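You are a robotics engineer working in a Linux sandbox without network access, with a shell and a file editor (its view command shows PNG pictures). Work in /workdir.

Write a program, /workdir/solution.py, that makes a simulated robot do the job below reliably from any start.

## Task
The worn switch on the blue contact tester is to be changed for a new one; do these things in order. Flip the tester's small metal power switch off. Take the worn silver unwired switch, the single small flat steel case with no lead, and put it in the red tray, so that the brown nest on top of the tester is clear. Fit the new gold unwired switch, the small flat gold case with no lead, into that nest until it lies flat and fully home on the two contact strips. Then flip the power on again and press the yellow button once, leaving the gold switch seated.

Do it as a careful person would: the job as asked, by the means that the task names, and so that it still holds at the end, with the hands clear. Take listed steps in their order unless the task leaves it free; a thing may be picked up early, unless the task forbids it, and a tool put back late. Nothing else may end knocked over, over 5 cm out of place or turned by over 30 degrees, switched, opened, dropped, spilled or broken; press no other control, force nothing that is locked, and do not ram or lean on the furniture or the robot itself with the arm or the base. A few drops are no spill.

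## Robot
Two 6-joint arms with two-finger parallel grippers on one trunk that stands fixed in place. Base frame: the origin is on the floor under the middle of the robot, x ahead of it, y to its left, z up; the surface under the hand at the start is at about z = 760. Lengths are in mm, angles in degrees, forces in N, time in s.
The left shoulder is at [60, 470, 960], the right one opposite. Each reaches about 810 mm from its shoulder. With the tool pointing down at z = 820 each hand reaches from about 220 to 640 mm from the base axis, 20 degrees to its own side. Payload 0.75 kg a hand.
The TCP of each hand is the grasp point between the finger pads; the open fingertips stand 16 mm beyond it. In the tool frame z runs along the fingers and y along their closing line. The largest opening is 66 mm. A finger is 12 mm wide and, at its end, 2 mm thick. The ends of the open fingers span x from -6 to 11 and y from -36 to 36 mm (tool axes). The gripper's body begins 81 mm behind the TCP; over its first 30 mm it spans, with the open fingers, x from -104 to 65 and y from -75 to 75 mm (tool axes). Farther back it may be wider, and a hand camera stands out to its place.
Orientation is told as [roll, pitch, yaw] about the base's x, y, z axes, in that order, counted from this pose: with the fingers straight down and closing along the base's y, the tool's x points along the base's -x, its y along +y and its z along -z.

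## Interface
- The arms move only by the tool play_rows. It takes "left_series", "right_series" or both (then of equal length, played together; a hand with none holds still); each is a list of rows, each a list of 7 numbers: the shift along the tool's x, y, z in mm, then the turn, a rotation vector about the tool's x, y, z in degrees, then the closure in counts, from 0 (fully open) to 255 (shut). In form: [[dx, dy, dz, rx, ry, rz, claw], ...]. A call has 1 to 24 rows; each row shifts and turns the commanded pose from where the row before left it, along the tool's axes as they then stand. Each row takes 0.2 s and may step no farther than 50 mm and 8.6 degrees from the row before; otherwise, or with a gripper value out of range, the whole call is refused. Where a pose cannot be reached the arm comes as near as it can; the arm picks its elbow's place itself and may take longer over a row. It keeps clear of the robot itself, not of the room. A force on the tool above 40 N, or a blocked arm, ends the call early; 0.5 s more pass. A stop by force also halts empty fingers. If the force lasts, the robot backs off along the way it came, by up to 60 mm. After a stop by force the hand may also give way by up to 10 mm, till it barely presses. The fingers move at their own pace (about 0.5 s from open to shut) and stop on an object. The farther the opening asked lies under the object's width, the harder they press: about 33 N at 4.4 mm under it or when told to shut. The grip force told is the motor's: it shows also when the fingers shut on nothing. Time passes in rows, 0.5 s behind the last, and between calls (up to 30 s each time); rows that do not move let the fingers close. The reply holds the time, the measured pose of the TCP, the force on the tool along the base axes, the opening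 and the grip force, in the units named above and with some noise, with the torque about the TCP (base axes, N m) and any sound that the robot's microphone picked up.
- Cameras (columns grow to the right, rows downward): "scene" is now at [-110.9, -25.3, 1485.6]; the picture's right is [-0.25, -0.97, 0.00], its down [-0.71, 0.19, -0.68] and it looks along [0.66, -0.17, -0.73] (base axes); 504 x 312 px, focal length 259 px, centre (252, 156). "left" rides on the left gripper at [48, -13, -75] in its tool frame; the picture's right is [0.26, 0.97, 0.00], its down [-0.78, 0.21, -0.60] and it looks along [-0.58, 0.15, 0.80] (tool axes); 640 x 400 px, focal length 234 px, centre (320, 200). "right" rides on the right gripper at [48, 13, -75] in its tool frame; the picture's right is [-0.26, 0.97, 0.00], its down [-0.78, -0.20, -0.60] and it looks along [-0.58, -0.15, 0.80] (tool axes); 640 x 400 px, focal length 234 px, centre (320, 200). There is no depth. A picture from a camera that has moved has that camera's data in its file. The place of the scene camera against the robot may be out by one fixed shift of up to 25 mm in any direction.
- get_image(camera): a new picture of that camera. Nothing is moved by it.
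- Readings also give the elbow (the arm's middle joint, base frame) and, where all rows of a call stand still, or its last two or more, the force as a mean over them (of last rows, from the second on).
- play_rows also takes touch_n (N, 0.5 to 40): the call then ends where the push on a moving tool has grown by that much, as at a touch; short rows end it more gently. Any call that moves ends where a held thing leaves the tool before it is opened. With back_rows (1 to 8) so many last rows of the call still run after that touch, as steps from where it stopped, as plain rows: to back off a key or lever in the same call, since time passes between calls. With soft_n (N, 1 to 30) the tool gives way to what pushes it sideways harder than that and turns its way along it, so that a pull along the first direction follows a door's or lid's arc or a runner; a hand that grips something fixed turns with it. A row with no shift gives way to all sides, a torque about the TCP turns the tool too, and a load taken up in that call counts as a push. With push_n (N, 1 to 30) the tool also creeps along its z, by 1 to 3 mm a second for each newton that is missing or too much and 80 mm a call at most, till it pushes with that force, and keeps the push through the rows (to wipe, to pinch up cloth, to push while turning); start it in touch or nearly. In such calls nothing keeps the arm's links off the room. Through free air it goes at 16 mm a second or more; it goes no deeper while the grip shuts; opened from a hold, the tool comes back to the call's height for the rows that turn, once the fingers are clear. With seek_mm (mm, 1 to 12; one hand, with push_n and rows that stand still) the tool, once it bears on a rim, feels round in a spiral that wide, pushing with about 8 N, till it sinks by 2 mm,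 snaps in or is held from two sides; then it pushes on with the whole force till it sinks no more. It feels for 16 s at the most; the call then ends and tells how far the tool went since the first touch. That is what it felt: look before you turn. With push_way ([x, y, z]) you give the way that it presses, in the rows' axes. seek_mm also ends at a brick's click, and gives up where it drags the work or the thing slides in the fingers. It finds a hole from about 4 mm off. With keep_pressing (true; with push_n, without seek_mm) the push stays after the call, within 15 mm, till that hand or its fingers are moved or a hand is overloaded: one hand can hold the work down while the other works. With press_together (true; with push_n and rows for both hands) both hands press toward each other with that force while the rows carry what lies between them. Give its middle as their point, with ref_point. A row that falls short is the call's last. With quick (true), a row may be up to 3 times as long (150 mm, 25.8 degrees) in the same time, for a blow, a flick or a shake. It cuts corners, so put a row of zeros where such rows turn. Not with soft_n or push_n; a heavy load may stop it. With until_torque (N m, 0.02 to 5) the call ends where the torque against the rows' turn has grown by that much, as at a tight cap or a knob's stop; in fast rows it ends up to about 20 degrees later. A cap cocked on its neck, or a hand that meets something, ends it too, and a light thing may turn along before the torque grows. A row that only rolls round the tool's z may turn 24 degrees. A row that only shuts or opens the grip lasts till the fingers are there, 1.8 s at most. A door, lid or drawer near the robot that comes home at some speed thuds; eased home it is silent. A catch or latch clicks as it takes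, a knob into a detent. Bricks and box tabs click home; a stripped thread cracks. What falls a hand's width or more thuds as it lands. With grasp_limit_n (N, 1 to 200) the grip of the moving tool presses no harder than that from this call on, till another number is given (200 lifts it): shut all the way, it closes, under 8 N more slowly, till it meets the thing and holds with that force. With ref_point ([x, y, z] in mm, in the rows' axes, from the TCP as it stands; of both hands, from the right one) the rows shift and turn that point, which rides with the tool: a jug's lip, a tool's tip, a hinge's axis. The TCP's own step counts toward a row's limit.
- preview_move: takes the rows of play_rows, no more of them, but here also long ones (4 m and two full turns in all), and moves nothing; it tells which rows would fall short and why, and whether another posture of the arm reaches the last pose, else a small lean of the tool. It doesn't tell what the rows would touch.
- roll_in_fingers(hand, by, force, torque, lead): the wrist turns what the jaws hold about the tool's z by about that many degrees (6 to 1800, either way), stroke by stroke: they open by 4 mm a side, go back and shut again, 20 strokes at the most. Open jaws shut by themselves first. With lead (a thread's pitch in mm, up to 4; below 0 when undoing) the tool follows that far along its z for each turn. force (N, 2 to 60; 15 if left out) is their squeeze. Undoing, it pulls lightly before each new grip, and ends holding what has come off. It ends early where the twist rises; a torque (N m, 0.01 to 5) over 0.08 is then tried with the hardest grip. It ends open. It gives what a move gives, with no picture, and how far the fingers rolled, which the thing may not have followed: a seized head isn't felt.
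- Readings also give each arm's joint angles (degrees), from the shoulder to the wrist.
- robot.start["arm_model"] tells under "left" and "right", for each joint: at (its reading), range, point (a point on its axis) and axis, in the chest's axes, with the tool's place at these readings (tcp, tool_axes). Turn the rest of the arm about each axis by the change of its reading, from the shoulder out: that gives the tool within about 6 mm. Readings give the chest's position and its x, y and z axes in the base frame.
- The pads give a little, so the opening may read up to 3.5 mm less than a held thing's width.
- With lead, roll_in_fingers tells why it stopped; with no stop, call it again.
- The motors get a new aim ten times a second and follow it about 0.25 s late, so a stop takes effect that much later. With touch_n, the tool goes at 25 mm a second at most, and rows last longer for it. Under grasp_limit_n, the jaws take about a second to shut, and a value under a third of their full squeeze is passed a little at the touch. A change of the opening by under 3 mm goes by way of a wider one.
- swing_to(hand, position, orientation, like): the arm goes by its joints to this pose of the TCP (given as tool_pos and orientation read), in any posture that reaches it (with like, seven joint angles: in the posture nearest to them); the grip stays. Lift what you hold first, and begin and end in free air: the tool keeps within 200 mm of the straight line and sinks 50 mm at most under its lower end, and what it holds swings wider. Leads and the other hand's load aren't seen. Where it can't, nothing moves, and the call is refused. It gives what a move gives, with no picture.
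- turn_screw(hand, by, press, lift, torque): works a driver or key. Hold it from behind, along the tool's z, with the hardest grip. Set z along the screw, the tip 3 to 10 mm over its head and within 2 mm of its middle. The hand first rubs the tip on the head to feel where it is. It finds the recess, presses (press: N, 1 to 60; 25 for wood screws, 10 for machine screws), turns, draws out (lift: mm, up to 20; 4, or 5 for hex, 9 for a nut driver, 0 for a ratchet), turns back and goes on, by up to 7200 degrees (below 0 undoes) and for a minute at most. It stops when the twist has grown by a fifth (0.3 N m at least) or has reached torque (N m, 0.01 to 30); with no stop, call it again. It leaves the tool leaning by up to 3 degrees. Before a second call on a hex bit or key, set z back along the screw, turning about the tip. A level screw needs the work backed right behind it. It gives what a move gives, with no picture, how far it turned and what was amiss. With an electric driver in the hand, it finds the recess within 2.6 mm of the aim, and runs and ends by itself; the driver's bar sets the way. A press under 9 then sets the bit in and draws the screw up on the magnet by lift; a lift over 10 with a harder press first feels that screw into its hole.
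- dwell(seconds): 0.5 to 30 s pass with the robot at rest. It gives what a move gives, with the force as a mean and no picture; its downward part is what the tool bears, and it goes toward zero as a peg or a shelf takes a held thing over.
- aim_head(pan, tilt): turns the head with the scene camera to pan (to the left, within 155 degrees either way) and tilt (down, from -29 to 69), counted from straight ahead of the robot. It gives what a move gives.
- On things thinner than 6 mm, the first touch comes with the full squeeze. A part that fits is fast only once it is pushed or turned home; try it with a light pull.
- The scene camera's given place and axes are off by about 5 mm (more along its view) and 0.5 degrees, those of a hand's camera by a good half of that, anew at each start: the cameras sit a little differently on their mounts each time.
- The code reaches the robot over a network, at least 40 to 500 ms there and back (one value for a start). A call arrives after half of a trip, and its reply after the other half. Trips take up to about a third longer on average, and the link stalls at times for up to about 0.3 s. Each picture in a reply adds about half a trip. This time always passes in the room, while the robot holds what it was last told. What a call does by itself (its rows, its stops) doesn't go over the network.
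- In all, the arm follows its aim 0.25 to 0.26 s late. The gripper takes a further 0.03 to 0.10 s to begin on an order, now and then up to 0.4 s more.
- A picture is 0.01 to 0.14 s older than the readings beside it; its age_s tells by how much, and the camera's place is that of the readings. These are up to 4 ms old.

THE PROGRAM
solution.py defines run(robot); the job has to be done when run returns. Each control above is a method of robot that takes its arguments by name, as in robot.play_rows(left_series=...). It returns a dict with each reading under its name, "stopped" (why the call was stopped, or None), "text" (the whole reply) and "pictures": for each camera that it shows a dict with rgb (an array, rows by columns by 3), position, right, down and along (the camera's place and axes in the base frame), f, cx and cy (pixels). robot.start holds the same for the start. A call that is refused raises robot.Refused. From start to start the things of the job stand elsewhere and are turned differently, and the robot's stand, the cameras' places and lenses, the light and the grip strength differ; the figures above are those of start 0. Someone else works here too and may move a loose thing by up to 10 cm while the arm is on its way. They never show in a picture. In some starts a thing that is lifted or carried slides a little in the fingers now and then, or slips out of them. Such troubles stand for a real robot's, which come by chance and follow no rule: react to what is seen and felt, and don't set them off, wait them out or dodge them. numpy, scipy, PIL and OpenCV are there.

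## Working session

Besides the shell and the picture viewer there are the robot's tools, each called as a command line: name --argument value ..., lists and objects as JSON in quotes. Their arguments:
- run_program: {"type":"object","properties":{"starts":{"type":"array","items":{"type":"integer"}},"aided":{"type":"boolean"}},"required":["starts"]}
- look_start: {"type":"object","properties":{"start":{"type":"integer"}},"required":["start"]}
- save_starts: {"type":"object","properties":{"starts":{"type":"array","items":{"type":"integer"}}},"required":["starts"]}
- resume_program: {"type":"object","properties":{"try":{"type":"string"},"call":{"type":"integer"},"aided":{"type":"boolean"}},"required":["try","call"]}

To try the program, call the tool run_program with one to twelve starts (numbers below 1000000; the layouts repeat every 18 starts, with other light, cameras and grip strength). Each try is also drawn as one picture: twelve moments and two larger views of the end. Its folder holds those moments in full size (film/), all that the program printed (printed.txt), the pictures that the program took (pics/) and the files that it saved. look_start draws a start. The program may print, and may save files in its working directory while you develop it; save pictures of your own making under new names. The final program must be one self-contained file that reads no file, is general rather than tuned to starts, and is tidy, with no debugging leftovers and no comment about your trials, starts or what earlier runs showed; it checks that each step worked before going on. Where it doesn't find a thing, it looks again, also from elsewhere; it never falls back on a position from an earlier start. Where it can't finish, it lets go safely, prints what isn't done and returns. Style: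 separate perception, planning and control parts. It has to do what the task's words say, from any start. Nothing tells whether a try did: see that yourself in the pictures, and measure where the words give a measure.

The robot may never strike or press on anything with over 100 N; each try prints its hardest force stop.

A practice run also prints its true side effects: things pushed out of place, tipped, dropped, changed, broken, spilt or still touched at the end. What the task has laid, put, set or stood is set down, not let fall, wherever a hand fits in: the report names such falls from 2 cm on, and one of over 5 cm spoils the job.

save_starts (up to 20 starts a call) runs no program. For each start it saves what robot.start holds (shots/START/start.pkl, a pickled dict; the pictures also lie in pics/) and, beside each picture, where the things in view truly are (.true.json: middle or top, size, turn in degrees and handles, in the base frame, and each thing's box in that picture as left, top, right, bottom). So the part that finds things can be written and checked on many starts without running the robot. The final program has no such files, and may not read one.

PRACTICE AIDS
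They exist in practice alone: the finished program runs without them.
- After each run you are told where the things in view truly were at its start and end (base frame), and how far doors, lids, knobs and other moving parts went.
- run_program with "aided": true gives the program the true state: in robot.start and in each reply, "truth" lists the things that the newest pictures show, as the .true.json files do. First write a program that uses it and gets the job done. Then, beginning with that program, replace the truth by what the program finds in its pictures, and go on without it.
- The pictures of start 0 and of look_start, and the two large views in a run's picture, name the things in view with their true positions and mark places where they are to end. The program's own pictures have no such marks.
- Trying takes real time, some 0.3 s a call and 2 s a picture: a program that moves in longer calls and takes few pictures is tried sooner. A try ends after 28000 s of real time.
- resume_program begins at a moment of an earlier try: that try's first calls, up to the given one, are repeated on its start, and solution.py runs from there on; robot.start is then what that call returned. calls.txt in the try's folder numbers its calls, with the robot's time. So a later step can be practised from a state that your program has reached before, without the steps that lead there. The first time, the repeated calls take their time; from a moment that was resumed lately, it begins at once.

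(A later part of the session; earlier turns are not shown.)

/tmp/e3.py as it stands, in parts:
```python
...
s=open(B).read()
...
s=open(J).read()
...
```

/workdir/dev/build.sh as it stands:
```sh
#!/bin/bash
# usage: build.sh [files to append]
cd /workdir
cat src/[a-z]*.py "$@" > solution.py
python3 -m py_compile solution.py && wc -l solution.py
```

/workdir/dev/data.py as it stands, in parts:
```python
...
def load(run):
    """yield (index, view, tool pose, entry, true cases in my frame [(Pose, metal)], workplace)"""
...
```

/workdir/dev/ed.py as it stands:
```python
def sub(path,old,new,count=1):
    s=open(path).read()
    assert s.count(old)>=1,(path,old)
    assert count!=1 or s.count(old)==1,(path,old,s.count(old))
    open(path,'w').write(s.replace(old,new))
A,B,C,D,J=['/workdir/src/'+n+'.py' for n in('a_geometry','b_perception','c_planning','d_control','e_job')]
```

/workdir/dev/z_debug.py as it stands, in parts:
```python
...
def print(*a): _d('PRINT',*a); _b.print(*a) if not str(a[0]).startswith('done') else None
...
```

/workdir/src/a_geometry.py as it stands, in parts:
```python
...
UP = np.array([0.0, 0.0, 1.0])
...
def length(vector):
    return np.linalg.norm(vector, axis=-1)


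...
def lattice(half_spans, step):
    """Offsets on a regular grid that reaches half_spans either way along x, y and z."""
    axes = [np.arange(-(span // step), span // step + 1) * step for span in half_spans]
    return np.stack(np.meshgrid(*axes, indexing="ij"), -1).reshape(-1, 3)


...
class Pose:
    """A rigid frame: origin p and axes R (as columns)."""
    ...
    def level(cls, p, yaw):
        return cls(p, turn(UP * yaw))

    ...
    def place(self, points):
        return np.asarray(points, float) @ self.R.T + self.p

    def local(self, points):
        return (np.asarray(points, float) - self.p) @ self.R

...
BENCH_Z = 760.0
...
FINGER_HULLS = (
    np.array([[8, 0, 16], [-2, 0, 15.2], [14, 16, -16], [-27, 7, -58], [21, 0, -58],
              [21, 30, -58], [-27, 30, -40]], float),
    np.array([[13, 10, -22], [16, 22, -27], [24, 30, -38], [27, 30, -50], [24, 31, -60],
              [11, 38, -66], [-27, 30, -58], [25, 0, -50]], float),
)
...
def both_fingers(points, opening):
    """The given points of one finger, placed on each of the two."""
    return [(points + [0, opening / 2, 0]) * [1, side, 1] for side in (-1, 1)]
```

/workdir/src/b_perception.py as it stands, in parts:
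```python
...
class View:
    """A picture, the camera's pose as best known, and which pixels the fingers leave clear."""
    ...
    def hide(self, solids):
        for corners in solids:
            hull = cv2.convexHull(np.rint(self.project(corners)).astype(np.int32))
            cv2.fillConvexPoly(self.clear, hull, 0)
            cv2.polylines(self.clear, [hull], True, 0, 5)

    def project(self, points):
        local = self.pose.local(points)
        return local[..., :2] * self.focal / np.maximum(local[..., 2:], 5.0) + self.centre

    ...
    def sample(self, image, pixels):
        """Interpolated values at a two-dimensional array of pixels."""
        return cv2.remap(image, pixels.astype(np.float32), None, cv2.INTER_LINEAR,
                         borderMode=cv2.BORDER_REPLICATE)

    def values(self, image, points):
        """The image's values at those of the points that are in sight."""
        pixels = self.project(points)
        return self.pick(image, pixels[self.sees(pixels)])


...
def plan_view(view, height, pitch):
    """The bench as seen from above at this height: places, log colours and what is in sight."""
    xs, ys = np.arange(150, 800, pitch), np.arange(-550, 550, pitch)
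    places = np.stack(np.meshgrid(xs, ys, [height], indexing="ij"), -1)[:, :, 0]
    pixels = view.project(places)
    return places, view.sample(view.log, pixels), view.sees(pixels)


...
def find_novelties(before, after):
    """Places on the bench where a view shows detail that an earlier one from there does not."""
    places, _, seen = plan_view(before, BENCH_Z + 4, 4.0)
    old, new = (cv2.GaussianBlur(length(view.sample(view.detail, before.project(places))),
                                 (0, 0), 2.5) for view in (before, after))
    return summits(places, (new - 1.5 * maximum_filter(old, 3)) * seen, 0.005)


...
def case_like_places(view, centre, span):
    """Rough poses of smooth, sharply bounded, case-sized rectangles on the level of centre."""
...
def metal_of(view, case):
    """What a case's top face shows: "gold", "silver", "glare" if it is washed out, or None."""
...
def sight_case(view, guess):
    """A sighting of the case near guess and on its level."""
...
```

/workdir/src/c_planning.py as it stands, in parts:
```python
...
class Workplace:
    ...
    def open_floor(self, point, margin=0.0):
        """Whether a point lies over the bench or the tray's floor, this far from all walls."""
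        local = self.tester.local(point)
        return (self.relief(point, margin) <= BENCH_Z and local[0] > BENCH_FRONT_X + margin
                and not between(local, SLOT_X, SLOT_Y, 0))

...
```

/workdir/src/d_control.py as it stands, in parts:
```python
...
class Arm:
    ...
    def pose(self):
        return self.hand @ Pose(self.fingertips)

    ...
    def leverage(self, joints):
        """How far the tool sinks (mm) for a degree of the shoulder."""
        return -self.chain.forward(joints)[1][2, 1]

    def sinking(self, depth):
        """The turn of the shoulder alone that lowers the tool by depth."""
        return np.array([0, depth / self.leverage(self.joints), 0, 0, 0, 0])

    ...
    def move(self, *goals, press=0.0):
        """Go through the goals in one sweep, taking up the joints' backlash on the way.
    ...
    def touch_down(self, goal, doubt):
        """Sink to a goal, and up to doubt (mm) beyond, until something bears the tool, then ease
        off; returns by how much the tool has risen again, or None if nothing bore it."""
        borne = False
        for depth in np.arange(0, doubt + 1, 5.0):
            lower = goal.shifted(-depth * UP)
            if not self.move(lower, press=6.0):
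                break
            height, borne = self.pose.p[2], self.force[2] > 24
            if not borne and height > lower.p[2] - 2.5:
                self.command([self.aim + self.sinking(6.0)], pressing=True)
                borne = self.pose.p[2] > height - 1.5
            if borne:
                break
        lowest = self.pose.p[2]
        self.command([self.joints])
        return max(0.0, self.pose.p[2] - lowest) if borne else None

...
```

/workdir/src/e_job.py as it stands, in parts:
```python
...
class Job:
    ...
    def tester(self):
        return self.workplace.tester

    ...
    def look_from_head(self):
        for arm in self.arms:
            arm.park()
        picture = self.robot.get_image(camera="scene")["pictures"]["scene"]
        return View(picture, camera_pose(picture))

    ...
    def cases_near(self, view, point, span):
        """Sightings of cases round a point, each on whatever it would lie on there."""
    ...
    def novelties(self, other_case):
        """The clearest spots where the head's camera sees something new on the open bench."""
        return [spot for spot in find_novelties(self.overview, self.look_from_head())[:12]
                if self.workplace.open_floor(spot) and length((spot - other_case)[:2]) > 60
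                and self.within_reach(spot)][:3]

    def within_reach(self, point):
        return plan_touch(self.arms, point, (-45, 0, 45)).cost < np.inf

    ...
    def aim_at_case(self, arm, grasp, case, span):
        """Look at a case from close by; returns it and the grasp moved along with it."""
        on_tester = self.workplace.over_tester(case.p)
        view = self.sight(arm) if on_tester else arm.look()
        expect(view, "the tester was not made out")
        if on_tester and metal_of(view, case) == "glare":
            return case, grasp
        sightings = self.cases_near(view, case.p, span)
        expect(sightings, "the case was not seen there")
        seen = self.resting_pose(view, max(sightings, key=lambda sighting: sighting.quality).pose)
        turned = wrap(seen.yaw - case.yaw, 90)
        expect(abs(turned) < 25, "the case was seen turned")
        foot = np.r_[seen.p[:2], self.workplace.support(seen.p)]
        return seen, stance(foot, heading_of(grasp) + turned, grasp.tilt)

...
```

```bash
cd /workdir && cat dev/held_data.py | head -30; cat dev/lib.py | head -40
```

```text
exec(open('/workdir/dev/lib.py').read())
import re,os
def held_view(e):
    v=View(dict(rgb=e['rgb'],f=e['f'],cx=e['c'][0]+.5,cy=e['c'][1]+.5),Pose(*e['tool_cam']).inverse())
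    v.hide([f for h in FINGER_HULLS for f in both_fingers(h,e['opening'])]); return v
def collect(pats):
    out=[]
    for run in sorted(sum((glob.glob('runs/'+p+'_start*') for p in pats),[])):
        if not os.path.exists(run+'/trace.txt'): continue
        L=pickle.load(open(run+'/log.pkl','rb')); T=Pose(*pickle.load(open(run+'/tester.pkl','rb'))); seat=0; touch=None
        for l in open(run+'/trace.txt'):
            if m:=re.match(r'\s*grip 0 .* l(\d+) w(\S+)',l): lean,w=float(m[1]),float(m[2]); first=None; seat+=1; k=0
            if m:=re.match(r' look#(\d+)',l): i=int(m[1])
            if l.startswith('   move'): touch=None
            if m:=re.match(r'  touch ([\d.]+)',l): touch=float(m[1])
            if m:=re.match(r'  held \[(.*?)\] -> \[(.*?)\].*\[(.*?)\] y(\S+) t(\S+)',l):
                if first is None: first=np.array(m[1].split(),float)
                e=L[i]; tool=T.inverse()@Pose(*e['pose'])@Pose(*e['tool_cam'])
                t=re.search(r'TRUE\[(.*)\]',l)
                out.append(dict(run=run[5:],i=i,seat=seat,k=k,e={**e,'truth':None},tool=tool,load=Pose(first,stance(np.zeros(3),0,lean).R.T@turn(UP*90*(w>20.2))),w=w,lean=lean,old=np.array(m[3].split(),float),true=t and np.array(t[1].split(),float),touch=touch)); k+=1
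    return out
if __name__=='__main__' and len(sys.argv)>1 and sys.argv[0].endswith('held_data.py'):
    D=collect(sys.argv[1:]); pickle.dump([{**d,'tool':(d['tool'].p,d['tool'].R),'load':(d['load'].p,d['load'].R)} for d in D],open('/tmp/held.pkl','wb')); print(len(D))
def held():
    return [{**d,'tool':Pose(*d['tool']),'load':Pose(*d['load'])} for d in pickle.load(open('/tmp/held.pkl','rb'))]
import glob,pickle,json,sys,time
exec(''.join(open(f).read() for f in sorted(glob.glob('/workdir/src/[a-z]_*.py'))))
np.set_printoptions(suppress=True,linewidth=170,precision=2)
def start(s): return pickle.load(open(f'/workdir/shots/{s}/start.pkl','rb'))
def truth(s):
    T={}
    for c in ['scene','left','right']:
        for t in json.load(open(f'/workdir/shots/{s}/pics/000_{c}.true.json'))['things']:
            n=t['name']
            if n=='unwired switch': n='gold' if t['centre'][2]<800 else 'silver'
            T[n]=t
    return T
def read_pose(r,h): return Pose(r[h+'_tool_pos'],Rotation.from_euler('xyz',r[h+'_orientation'],degrees=True).as_matrix()@FINGERS_DOWN)
def draw(view,fits,s=2):
    im=cv2.resize(view.rgb.astype(np.uint8),None,fx=s,fy=s,interpolation=cv2.INTER_CUBIC)
    for f in fits:
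        for q,a,m in zip(view.project(f.pose.place(f.outline.points)),f.seen,f.matched):
            if abs(q).max()<5000: cv2.circle(im,(int((q[0]+.5)*s),int((q[1]+.5)*s)),1,(0,255,0) if m else (255,0,255) if a else (0,128,255),-1)
    return im
```

```bash
cd /workdir && cat > dev/t55.py <<'E'
exec(open('/workdir/dev/lib.py').read())
def logview(e):
    v=View(dict(rgb=e['rgb'],f=e['f'],cx=e['c'][0]+.5,cy=e['c'][1]+.5),Pose(*e['pose'])); tool=v.pose@Pose(*e['tool_cam'])
    v.hide([tool.place(f) for h in FINGER_HULLS for f in both_fingers(h,e['opening'])]); return v
if __name__=='__main__' and sys.argv[0].endswith('t55.py'):
  for run,idx,loc in (('032_start51',(18,19,20,24,25,26,27),(-108.5,-85.2,-72)),):
    L=pickle.load(open(f'runs/{run}/log.pkl','rb')); T=Pose(*pickle.load(open(f'runs/{run}/tester.pkl','rb'))); p=T.place(loc)
    for i in idx:
        v=logview(L[i]); c,s=L[i]['calls'][0]
        R=case_like_places(v,c,s); near=[(k,r) for k,r in enumerate(R) if length(r.p-p)<15]
        best=max((sight_case(v,Pose.level(p+o,T.yaw+y)) for y in (151,61) for o in lattice((6,6,0),6.)),key=lambda s:s.quality)
        print(i,len(R),[(k,T.local(r.p),r.yaw-T.yaw,[(round(x.quality,2),x.metal) for x in (sight_case(v,Pose.level(r.p,r.yaw+y)) for y in(0,90))]) for k,r in near],'| best',round(best.quality,2),best.metal,best.alone,T.local(best.pose.p),np.median(v.values(v.rgb,best.pose.place(lattice((8,6,0),2.)+8*UP)),0))
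E
python3 dev/t55.py
```

```text
18 6 [(1, array([-110.69,  -85.15,  -72.  ]), np.float64(151.42407748062584), [(np.float64(1.54), 'silver'), (np.float64(1.35), 'silver')])] | best 1.52 silver True [-109.79  -86.11  -72.  ] [109. 109. 101.]
19 6 [(1, array([-108.74,  -83.94,  -72.  ]), np.float64(151.42407748062584), [(np.float64(1.67), 'silver'), (np.float64(1.24), 'silver')])] | best 1.69 silver True [-108.8   -85.31  -72.  ] [110. 110. 102.]
20 6 [(2, array([-109.44,  -84.69,  -72.  ]), np.float64(151.42407748062584), [(np.float64(1.43), 'silver'), (np.float64(1.14), 'silver')])] | best 1.48 silver True [-109.86  -84.38  -72.  ] [98. 99. 92.]
24 6 [(1, array([-109.7 ,  -85.64,  -72.  ]), np.float64(151.42407748062584), [(np.float64(1.45), 'silver'), (np.float64(1.4), 'silver')])] | best 1.48 silver True [-108.75  -85.24  -72.  ] [134. 133. 121.]
25 6 [(1, array([-108.65,  -84.55,  -72.  ]), np.float64(151.42407748062584), [(np.float64(1.62), 'silver'), (np.float64(1.35), 'silver')])] | best 1.76 silver True [-108.9   -85.11  -72.  ] [102. 103.  94.]
26 6 [(1, array([-109.46,  -85.25,  -72.  ]), np.float64(151.42407748062584), [(np.float64(1.69), 'silver'), (np.float64(1.14), 'silver')])] | best 1.72 silver True [-109.08  -85.49  -72.  ] [110. 110. 102.]
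27 6 [(2, array([-110.48,  -83.06,  -72.  ]), np.float64(141.42407748062584), [(np.float64(1.47), 'silver'), (np.float64(1.14), 'silver')])] | best 1.49 silver True [-109.94  -85.    -72.  ] [96. 97. 90.]
```

```bash
cd /workdir && python3 - <<'E'
exec(open('dev/ed.py').read())
sub(J,'''        """The clearest spots where the head's camera sees something new on the open bench."""
        return [spot for spot in find_novelties(self.overview, self.look_from_head())[:12]
                if self.workplace.open_floor(spot) and length((spot - other_case)[:2]) > 60
                and self.within_reach(spot)][:3]
''','''        """The clearest spots between the parked hands where something new lies on the bench."""
        return [spot for spot in find_novelties(self.overview, self.look_from_head())
                if abs(spot[1]) < 450 and length((spot - other_case)[:2]) > 60
                and self.workplace.open_floor(spot) and self.within_reach(spot)][:3]
''')
sub(J,'''        if on_tester and metal_of(view, case) == "glare":
            return case, grasp
        sightings = self.cases_near(view, case.p, span)
''','''        sightings = self.cases_near(view, case.p, span)
        if metal_of(view, case) == "glare" and (on_tester or not sightings):
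            return case, grasp
''')
sub(D,'''        borne = False
        for depth''','''        press = 6.0 * min(1.0, self.leverage(self.joints) / 6) ** 2  # a folded arm is stiffer
        borne = False
        for depth''')
sub(D,"self.move(lower, press=6.0)","self.move(lower, press=press)")
sub(D,"self.aim + self.sinking(6.0)","self.aim + self.sinking(press)")
E
cat > dev/t56.py <<'E'
exec(open('/workdir/dev/lib.py').read())
for f in sorted(glob.glob('runs/%s_*/scenes.pkl'%sys.argv[1])):
    for e in pickle.load(open(f,'rb')):
        b,a=(View(dict(rgb=e[k],f=e['f'],cx=252,cy=156),Pose(*e['pose'])) for k in('before','after')); b.clear=e['clear']
        places,_,seen=plan_view(b,BENCH_Z+4,4.)
        old,new=(cv2.GaussianBlur(length(v.sample(v.detail,b.project(places))),(0,0),2.5) for v in(b,a)); rel=(new-1.5*maximum_filter(old,3))*seen
        N=[p for p in find_novelties(b,a) if abs(p[1])<450]
        print(f[5:16],None if e['true'] is None else e['true'][:2].round(),[(p[:2].tolist(),round(float(rel[(places==p).all(-1)][0]),3)) for p in N])
E
python3 dev/t56.py 032; dev/build.sh dev/z_debug.py dev/z_far.py; python3 dev/lint.py
```

```text
032_start13 [401. 255.] [([398.0, 254.0], 0.057)]
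032_start13 [ 312. -286.] [([290.0, -294.0], 0.057)]
032_start13 [293.  97.] [([278.0, 82.0], 0.112)]
032_start17 None [([378.0, -42.0], 0.096)]
032_start17 [382. -34.] [([378.0, -42.0], 0.095)]
032_start17 [382. -34.] [([270.0, 18.0], 0.035)]
032_start17 [285.  13.] [([270.0, 18.0], 0.034)]
032_start17 [ 338. -320.] [([330.0, -326.0], 0.098)]
032_start24 [345.  65.] [([334.0, 58.0], 0.105)]
032_start24 [ 286. -350.] [([282.0, -358.0], 0.082)]
032_start24 [ 286. -350.] [([282.0, -358.0], 0.081)]
032_start24 [ 286. -350.] [([282.0, -358.0], 0.079)]
032_start24 [ 286. -350.] [([282.0, -358.0], 0.08)]
032_start24 [408. -48.] [([410.0, -58.0], 0.056)]
032_start3/ [290. 338.] [([290.0, 322.0], 0.098)]
032_start3/ [336. 155.] [([330.0, 146.0], 0.073)]
032_start3/ [ 430. -312.] [([438.0, -326.0], 0.129)]
032_start51 [309. -55.] [([310.0, -62.0], 0.103)]
032_start51 [438.  -4.] [([434.0, -10.0], 0.081)]
032_start51 [ 306. -340.] [([314.0, -342.0], 0.061)]
032_start8/ [427.  52.] [([418.0, 54.0], 0.088)]
032_start8/ [427.  52.] [([418.0, 54.0], 0.086)]
032_start8/ [ 306. -211.] [([278.0, -202.0], 0.118)]
1939 solution.py
```

```bash
cd /workdir && python3 - <<'E'
exec(open('dev/ed.py').read())
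sub(B,"* seen, 0.005)","* seen, 0.012)")
E
dev/build.sh dev/z_debug.py dev/z_far.py; python3 dev/lint.py
```

```text
1939 solution.py
```

run_program --starts '[3,8,24,10,14]' --aided true

```text
start 3: the program ran to its end; ended at 224 s after 140 calls; force stops 0; side effects: none; picture: runs/033_start3/film.png
truly, at the start (base frame, mm): tester power switch middle [501.0, 107.0, 839.0], turned to 18.0 degrees (shut -18.0, open 18.0); red parts tray top [320.0, -20.0, 763.0], turned -90.0 degrees; unwired switch middle [340.0, 200.0, 764.0], turned -90.0 degrees; tester nest top [500.0, 232.0, 830.0], turned -90.0 degrees; test button middle [497.0, 160.0, 827.0], slid to -0.0 (shut 0.0, open 4.0); parts tray middle [320.0, -20.0, 780.0], turned -90.0 degrees; wired switch middle [314.0, 549.0, 843.0], turned -47.0 degrees; white sleeve bunch middle [475.0, 558.0, 822.0], turned -87.0 degrees; switch bunch middle [473.0, 530.0, 789.0], turned -90.0 degrees; switch bunch middle [536.0, 482.0, 805.0], turned -90.0 degrees; white sleeve bunch middle [540.0, 529.0, 828.0], turned -91.0 degrees; switch bunch middle [463.0, 609.0, 821.0], turned -90.0 degrees; heat dial middle [514.0, -131.0, 845.0], turned to 0.0 degrees (shut 0.0, open 180.0); wired switch middle [346.0, 644.0, 858.0], turned -72.0 degrees; wired switch middle [327.0, 600.0, 805.0], turned -159.0 degrees; cooling fan switch middle [510.0, -186.0, 852.0], turned to -18.0 degrees (shut -18.0, open 18.0)
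truly, at the end (base frame, mm): unwired switch middle [424.0, -333.0, 764.0], turned 152.0 degrees; red parts tray top [320.0, -20.0, 763.0], turned -90.0 degrees; unwired switch middle [340.0, 200.0, 764.0], turned -90.0 degrees; tester nest top [500.0, 232.0, 830.0], turned -90.0 degrees; wired switch middle [346.0, 644.0, 858.0], turned -72.0 degrees; white sleeve bunch middle [475.0, 558.0, 822.0], turned -87.0 degrees; switch bunch middle [473.0, 530.0, 789.0], turned -90.0 degrees; switch bunch middle [463.0, 609.0, 821.0], turned -90.0 degrees; switch bunch middle [536.0, 482.0, 805.0], turned -90.0 degrees; heat dial middle [514.0, -131.0, 845.0], turned to 0.0 degrees (shut 0.0, open 180.0); white sleeve bunch middle [540.0, 529.0, 828.0], turned -91.0 degrees; wired switch middle [401.0, 666.0, 858.0], turned -91.0 degrees; wired switch middle [328.0, 696.0, 870.0], turned -100.0 degrees; wired switch middle [386.0, 698.0, 857.0], turned -75.0 degrees; steel case middle [283.0, 663.0, 764.0], turned -106.0 degrees
truly, parts that move: tester power switch turns from -18 (shut) to 18 (open) degrees: 18 at the start, 18 to 18 on the way, 18 at the end; test button slides from 0 (shut) to 4 (open) mm: -0 at the start, -0 to -0 on the way, -0 at the end; heat dial turns from 0 (shut) to 180 (open) degrees: 0 at the start, 0 to 0 on the way, 0 at the end; cooling fan switch turns from -18 (shut) to 18 (open) degrees: -18 at the start, -18 to -18 on the way, -18 at the end; mains isolator knob turns from 0 (shut) to 90 (open) degrees: 90 at the start, 90 to 90 on the way, 90 at the end
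537 mm away: found 4 mm off, q 1.72, looks 6
358 mm away: found 6 mm off, q 2.15, looks 4
564 mm away: found 1 mm off, q 2.10, looks 4

start 8: the program ran to its end; ended at 189 s after 112 calls; force stops 0; side effects: none; picture: runs/033_start8/film.png
truly, at the start (base frame, mm): tester power switch middle [551.0, -43.0, 839.0], turned to 18.0 degrees (shut -18.0, open 18.0); unwired switch middle [554.0, 70.0, 836.0], turned -45.0 degrees; red parts tray top [418.0, -228.0, 763.0], turned 160.0 degrees; unwired switch middle [369.0, -80.0, 764.0], turned 137.0 degrees; tester nest top [550.0, 82.0, 830.0], turned -90.0 degrees; test button middle [547.0, 10.0, 827.0], slid to -0.0 (shut 0.0, open 4.0); parts tray middle [418.0, -228.0, 780.0], turned 160.0 degrees; wired switch middle [364.0, 399.0, 843.0], turned -47.0 degrees; heat dial middle [564.0, -281.0, 845.0], turned to 0.0 degrees (shut 0.0, open 180.0)
truly, at the end (base frame, mm): unwired switch middle [295.0, -188.0, 764.0], turned -123.0 degrees; red parts tray top [418.0, -228.0, 763.0], turned 160.0 degrees; unwired switch middle [369.0, -80.0, 764.0], turned 137.0 degrees; tester nest top [550.0, 82.0, 830.0], turned -90.0 degrees; test button middle [547.0, 10.0, 827.0], slid to -0.0 (shut 0.0, open 4.0); wired switch middle [364.0, 399.0, 843.0], turned -47.0 degrees; wired switch middle [396.0, 494.0, 858.0], turned -72.0 degrees; wired switch middle [378.0, 546.0, 870.0], turned -100.0 degrees; wired switch middle [451.0, 516.0, 858.0], turned -91.0 degrees; steel case middle [317.0, 431.0, 764.0], turned -110.0 degrees; wired switch middle [436.0, 548.0, 857.0], turned -75.0 degrees; wired switch middle [360.0, 513.0, 789.0], turned -81.0 degrees; white sleeve bunch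 middle [525.0, 408.0, 822.0], turned -87.0 degrees; switch bunch middle [513.0, 459.0, 821.0], turned -90.0 degrees; steel case middle [333.0, 513.0, 764.0], turned -106.0 degrees; parts tray middle [418.0, -228.0, 780.0], turned 160.0 degrees
truly, parts that move: tester power switch turns from -18 (shut) to 18 (open) degrees: 18 at the start, 18 to 18 on the way, 18 at the end; test button slides from 0 (shut) to 4 (open) mm: -0 at the start, -0 to -0 on the way, -0 at the end; heat dial turns from 0 (shut) to 180 (open) degrees: 0 at the start, 0 to 0 on the way, 0 at the end; cooling fan switch turns from -18 (shut) to 18 (open) degrees: -18 at the start, -18 to -18 on the way, -18 at the end
294 mm away: found 3 mm off, q 1.69, looks 6
287 mm away: found 3 mm off, q 1.89, looks 4
315 mm away: found 3 mm off, q 2.19, looks 4

start 24: the program ran to its end; ended at 294 s after 145 calls; force stops 0; side effects: none; picture: runs/033_start24/film.png
truly, at the start (base frame, mm): unwired switch middle [511.0, 37.0, 836.0], turned -70.0 degrees; red parts tray top [361.0, -174.0, 763.0], turned -114.0 degrees; unwired switch middle [263.0, -16.0, 764.0], turned 167.0 degrees; tester nest top [500.0, 32.0, 830.0], turned -90.0 degrees; test button middle [497.0, -40.0, 827.0], slid to -0.0 (shut 0.0, open 4.0); heat dial middle [514.0, -331.0, 845.0], turned to 0.0 degrees (shut 0.0, open 180.0); parts tray middle [361.0, -174.0, 780.0], turned -114.0 degrees; wired switch middle [314.0, 349.0, 843.0], turned -47.0 degrees; white sleeve bunch middle [475.0, 358.0, 822.0], turned -87.0 degrees; switch bunch middle [473.0, 330.0, 789.0], turned -90.0 degrees; switch bunch middle [536.0, 282.0, 805.0], turned -90.0 degrees; wired switch middle [327.0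, 400.0, 805.0], turned -159.0 degrees; wired switch middle [346.0, 444.0, 858.0], turned -72.0 degrees; switch bunch middle [464.0, 409.0, 821.0], turned -90.0 degrees; steel case middle [267.0, 381.0, 764.0], turned -110.0 degrees; white sleeve bunch middle [540.0, 329.0, 828.0], turned -91.0 degrees
truly, at the end (base frame, mm): tester power switch middle [501.0, -93.0, 839.0], turned to 18.0 degrees (shut -18.0, open 18.0); unwired switch middle [408.0, -40.0, 764.0], turned -58.0 degrees; red parts tray top [361.0, -174.0, 763.0], turned -114.0 degrees; unwired switch middle [263.0, -16.0, 764.0], turned 167.0 degrees; tester nest top [500.0, 32.0, 830.0], turned -90.0 degrees; test button middle [497.0, -40.0, 827.0], slid to -0.0 (shut 0.0, open 4.0); wired switch middle [314.0, 349.0, 843.0], turned -47.0 degrees; wired switch middle [346.0, 444.0, 858.0], turned -72.0 degrees; wired switch middle [328.0, 496.0, 870.0], turned -100.0 degrees; wired switch middle [332.0, 488.0, 862.0], turned -76.0 degrees; wired switch middle [327.0, 400.0, 805.0], turned -159.0 degrees; wired switch middle [401.0, 466.0, 858.0], turned -91.0 degrees; wired switch middle [386.0, 498.0, 857.0], turned -75.0 degrees; wired switch middle [310.0, 463.0, 789.0], turned -81.0 degrees; steel case middle [267.0, 381.0, 764.0], turned -110.0 degrees; switch bunch middle [464.0, 409.0, 821.0], turned -90.0 degrees
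truly, parts that move: test button slides from 0 (shut) to 4 (open) mm: -0 at the start, -0 to -0 on the way, -0 at the end; heat dial turns from 0 (shut) to 180 (open) degrees: 0 at the start, 0 to 0 on the way, 0 at the end; tester power switch turns from -18 (shut) to 18 (open) degrees: 18 at the start, 18 to 18 on the way, 18 at the end; cooling fan switch turns from -18 (shut) to 18 (open) degrees: -18 at the start, -18 to -18 on the way, -18 at the end
268 mm away: found 2 mm off, q 1.54, looks 5
394 mm away: found 1 mm off, q 1.95, looks 4
189 mm away: found 3 mm off, q 1.80, looks 4

start 10: the program ran to its end; ended at 224 s after 159 calls; force stops 0; side effects: none; picture: runs/033_start10/film.png
truly, at the start (base frame, mm): unwired switch middle [500.0, 115.0, 836.0], turned -90.0 degrees; red parts tray top [320.0, -120.0, 763.0], turned -90.0 degrees; unwired switch middle [340.0, 100.0, 764.0], turned -90.0 degrees; tester nest top [500.0, 132.0, 830.0], turned -90.0 degrees; test button middle [497.0, 60.0, 827.0], slid to -0.0 (shut 0.0, open 4.0); parts tray middle [320.0, -120.0, 780.0], turned -90.0 degrees; heat dial middle [514.0, -231.0, 845.0], turned to 0.0 degrees (shut 0.0, open 180.0); wired switch middle [314.0, 449.0, 843.0], turned -47.0 degrees; cooling fan switch middle [510.0, -286.0, 852.0], turned to -18.0 degrees (shut -18.0, open 18.0); switch bunch middle [536.0, 382.0, 805.0], turned -90.0 degrees; switch bunch middle [473.0, 430.0, 789.0], turned -90.0 degrees; white sleeve bunch middle [475.0, 458.0, 822.0], turned -87.0 degrees; wired switch middle [327.0, 500.0, 805.0], turned -159.0 degrees; white sleeve bunch middle [540.0, 429.0, 828.0], turned -91.0 degrees; switch bunch middle [464.0, 509.0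, 821.0], turned -90.0 degrees; wired switch middle [346.0, 544.0, 858.0], turned -72.0 degrees
truly, at the end (base frame, mm): tester power switch middle [501.0, 7.0, 839.0], turned to 18.0 degrees (shut -18.0, open 18.0); unwired switch middle [328.0, 14.0, 764.0], turned -56.0 degrees; red parts tray top [320.0, -120.0, 763.0], turned -90.0 degrees; unwired switch middle [340.0, 100.0, 764.0], turned -90.0 degrees; tester nest top [500.0, 132.0, 830.0], turned -90.0 degrees; test button middle [497.0, 60.0, 827.0], slid to -0.0 (shut 0.0, open 4.0); wired switch middle [314.0, 449.0, 843.0], turned -47.0 degrees; wired switch middle [346.0, 544.0, 858.0], turned -72.0 degrees; cooling fan switch middle [510.0, -286.0, 852.0], turned to -18.0 degrees (shut -18.0, open 18.0); wired switch middle [327.0, 500.0, 805.0], turned -159.0 degrees; steel case middle [267.0, 481.0, 764.0], turned -110.0 degrees; wired switch middle [332.0, 588.0, 862.0], turned -76.0 degrees; wired switch middle [328.0, 596.0, 870.0], turned -100.0 degrees; white sleeve bunch middle [475.0, 458.0, 822.0], turned -87.0 degrees; heat dial middle [514.0, -231.0, 845.0], turned to 0.0 degrees (shut 0.0, open 180.0); wired switch middle [401.0, 566.0, 858.0], turned -91.0 degrees
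truly, parts that move: test button slides from 0 (shut) to 4 (open) mm: -0 at the start, -0 to -0 on the way, -0 at the end; heat dial turns from 0 (shut) to 180 (open) degrees: 0 at the start, 0 to 0 on the way, 0 at the end; cooling fan switch turns from -18 (shut) to 18 (open) degrees: -18 at the start, -18 to -18 on the way, -18 at the end; tester power switch turns from -18 (shut) to 18 (open) degrees: 18 at the start, 18 to 18 on the way, 18 at the end
370 mm away: found 3 mm off, q 2.07, looks 6
414 mm away: found 3 mm off, q 2.12, looks 4
233 mm away: found 3 mm off, q 2.21, looks 4

start 14: the program ran to its end; ended at 195 s after 127 calls; force stops 0; side effects: none; picture: runs/033_start14/film.png
truly, at the start (base frame, mm): tester power switch middle [501.0, 7.0, 839.0], turned to 18.0 degrees (shut -18.0, open 18.0); unwired switch middle [500.0, 115.0, 836.0], turned -90.0 degrees; red parts tray top [320.0, -120.0, 763.0], turned -90.0 degrees; unwired switch middle [340.0, 100.0, 764.0], turned -90.0 degrees; tester nest top [500.0, 132.0, 830.0], turned -90.0 degrees; test button middle [497.0, 60.0, 827.0], slid to -0.0 (shut 0.0, open 4.0); parts tray middle [320.0, -120.0, 780.0], turned -90.0 degrees; wired switch middle [314.0, 449.0, 843.0], turned -47.0 degrees; heat dial middle [514.0, -231.0, 845.0], turned to 0.0 degrees (shut 0.0, open 180.0); switch bunch middle [536.0, 382.0, 805.0], turned -90.0 degrees; switch bunch middle [473.0, 430.0, 789.0], turned -90.0 degrees; white sleeve bunch middle [475.0, 458.0, 822.0], turned -87.0 degrees; white sleeve bunch middle [540.0, 429.0, 828.0], turned -91.0 degrees; switch bunch middle [464.0, 509.0, 821.0], turned -90.0 degrees; wired switch middle [327.0, 500.0, 805.0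], turned -159.0 degrees; wired switch middle [346.0, 544.0, 858.0], turned -72.0 degrees
truly, at the end (base frame, mm): tester power switch middle [501.0, 7.0, 839.0], turned to 18.0 degrees (shut -18.0, open 18.0); unwired switch middle [269.0, -258.0, 764.0], turned -178.0 degrees; red parts tray top [320.0, -120.0, 763.0], turned -90.0 degrees; unwired switch middle [340.0, 100.0, 764.0], turned -90.0 degrees; tester nest top [500.0, 132.0, 830.0], turned -90.0 degrees; test button middle [497.0, 60.0, 827.0], slid to -0.0 (shut 0.0, open 4.0); wired switch middle [314.0, 449.0, 843.0], turned -47.0 degrees; wired switch middle [346.0, 544.0, 858.0], turned -72.0 degrees; cooling fan switch middle [510.0, -286.0, 852.0], turned to -18.0 degrees (shut -18.0, open 18.0); wired switch middle [328.0, 596.0, 870.0], turned -100.0 degrees; white sleeve bunch middle [475.0, 458.0, 822.0], turned -87.0 degrees; switch bunch middle [464.0, 509.0, 821.0], turned -90.0 degrees; heat dial middle [514.0, -231.0, 845.0], turned to 0.0 degrees (shut 0.0, open 180.0); switch bunch middle [473.0, 430.0, 789.0], turned -90.0 degrees; wired switch middle [386.0, 598.0, 857.0], turned -75.0 degrees; wired switch middle [310.0, 563.0, 789.0], turned -81.0 degrees
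truly, parts that move: tester power switch turns from -18 (shut) to 18 (open) degrees: 18 at the start, 18 to 18 on the way, 18 at the end; test button slides from 0 (shut) to 4 (open) mm: -0 at the start, -0 to -0 on the way, -0 at the end; heat dial turns from 0 (shut) to 180 (open) degrees: 0 at the start, 0 to 0 on the way, 0 at the end; cooling fan switch turns from -18 (shut) to 18 (open) degrees: -18 at the start, -18 to -18 on the way, -18 at the end
360 mm away: found 2 mm off, q 1.96, looks 6
360 mm away: found 2 mm off, q 1.75, looks 4
412 mm away: found 2 mm off, q 1.97, looks 4
```

```bash
cd /workdir && cp -r src src_bak_033 && dev/build.sh && python3 dev/lint.py; grep -n "open(\|pickle\|truth\|dev only\|start [0-9]" solution.py; grep -n "print(" solution.py; md5sum solution.py
```

```text
1824 solution.py
1780:                print(f"{metal} switch: {mishap}; looking again")
1820:            print("done:", steps.pop(0)[0])
1822:        print(f"stopped because {trouble}; not done:", ", ".join(name for name, _ in steps))
0fd50f3944044831242df43218cca280  solution.py
```

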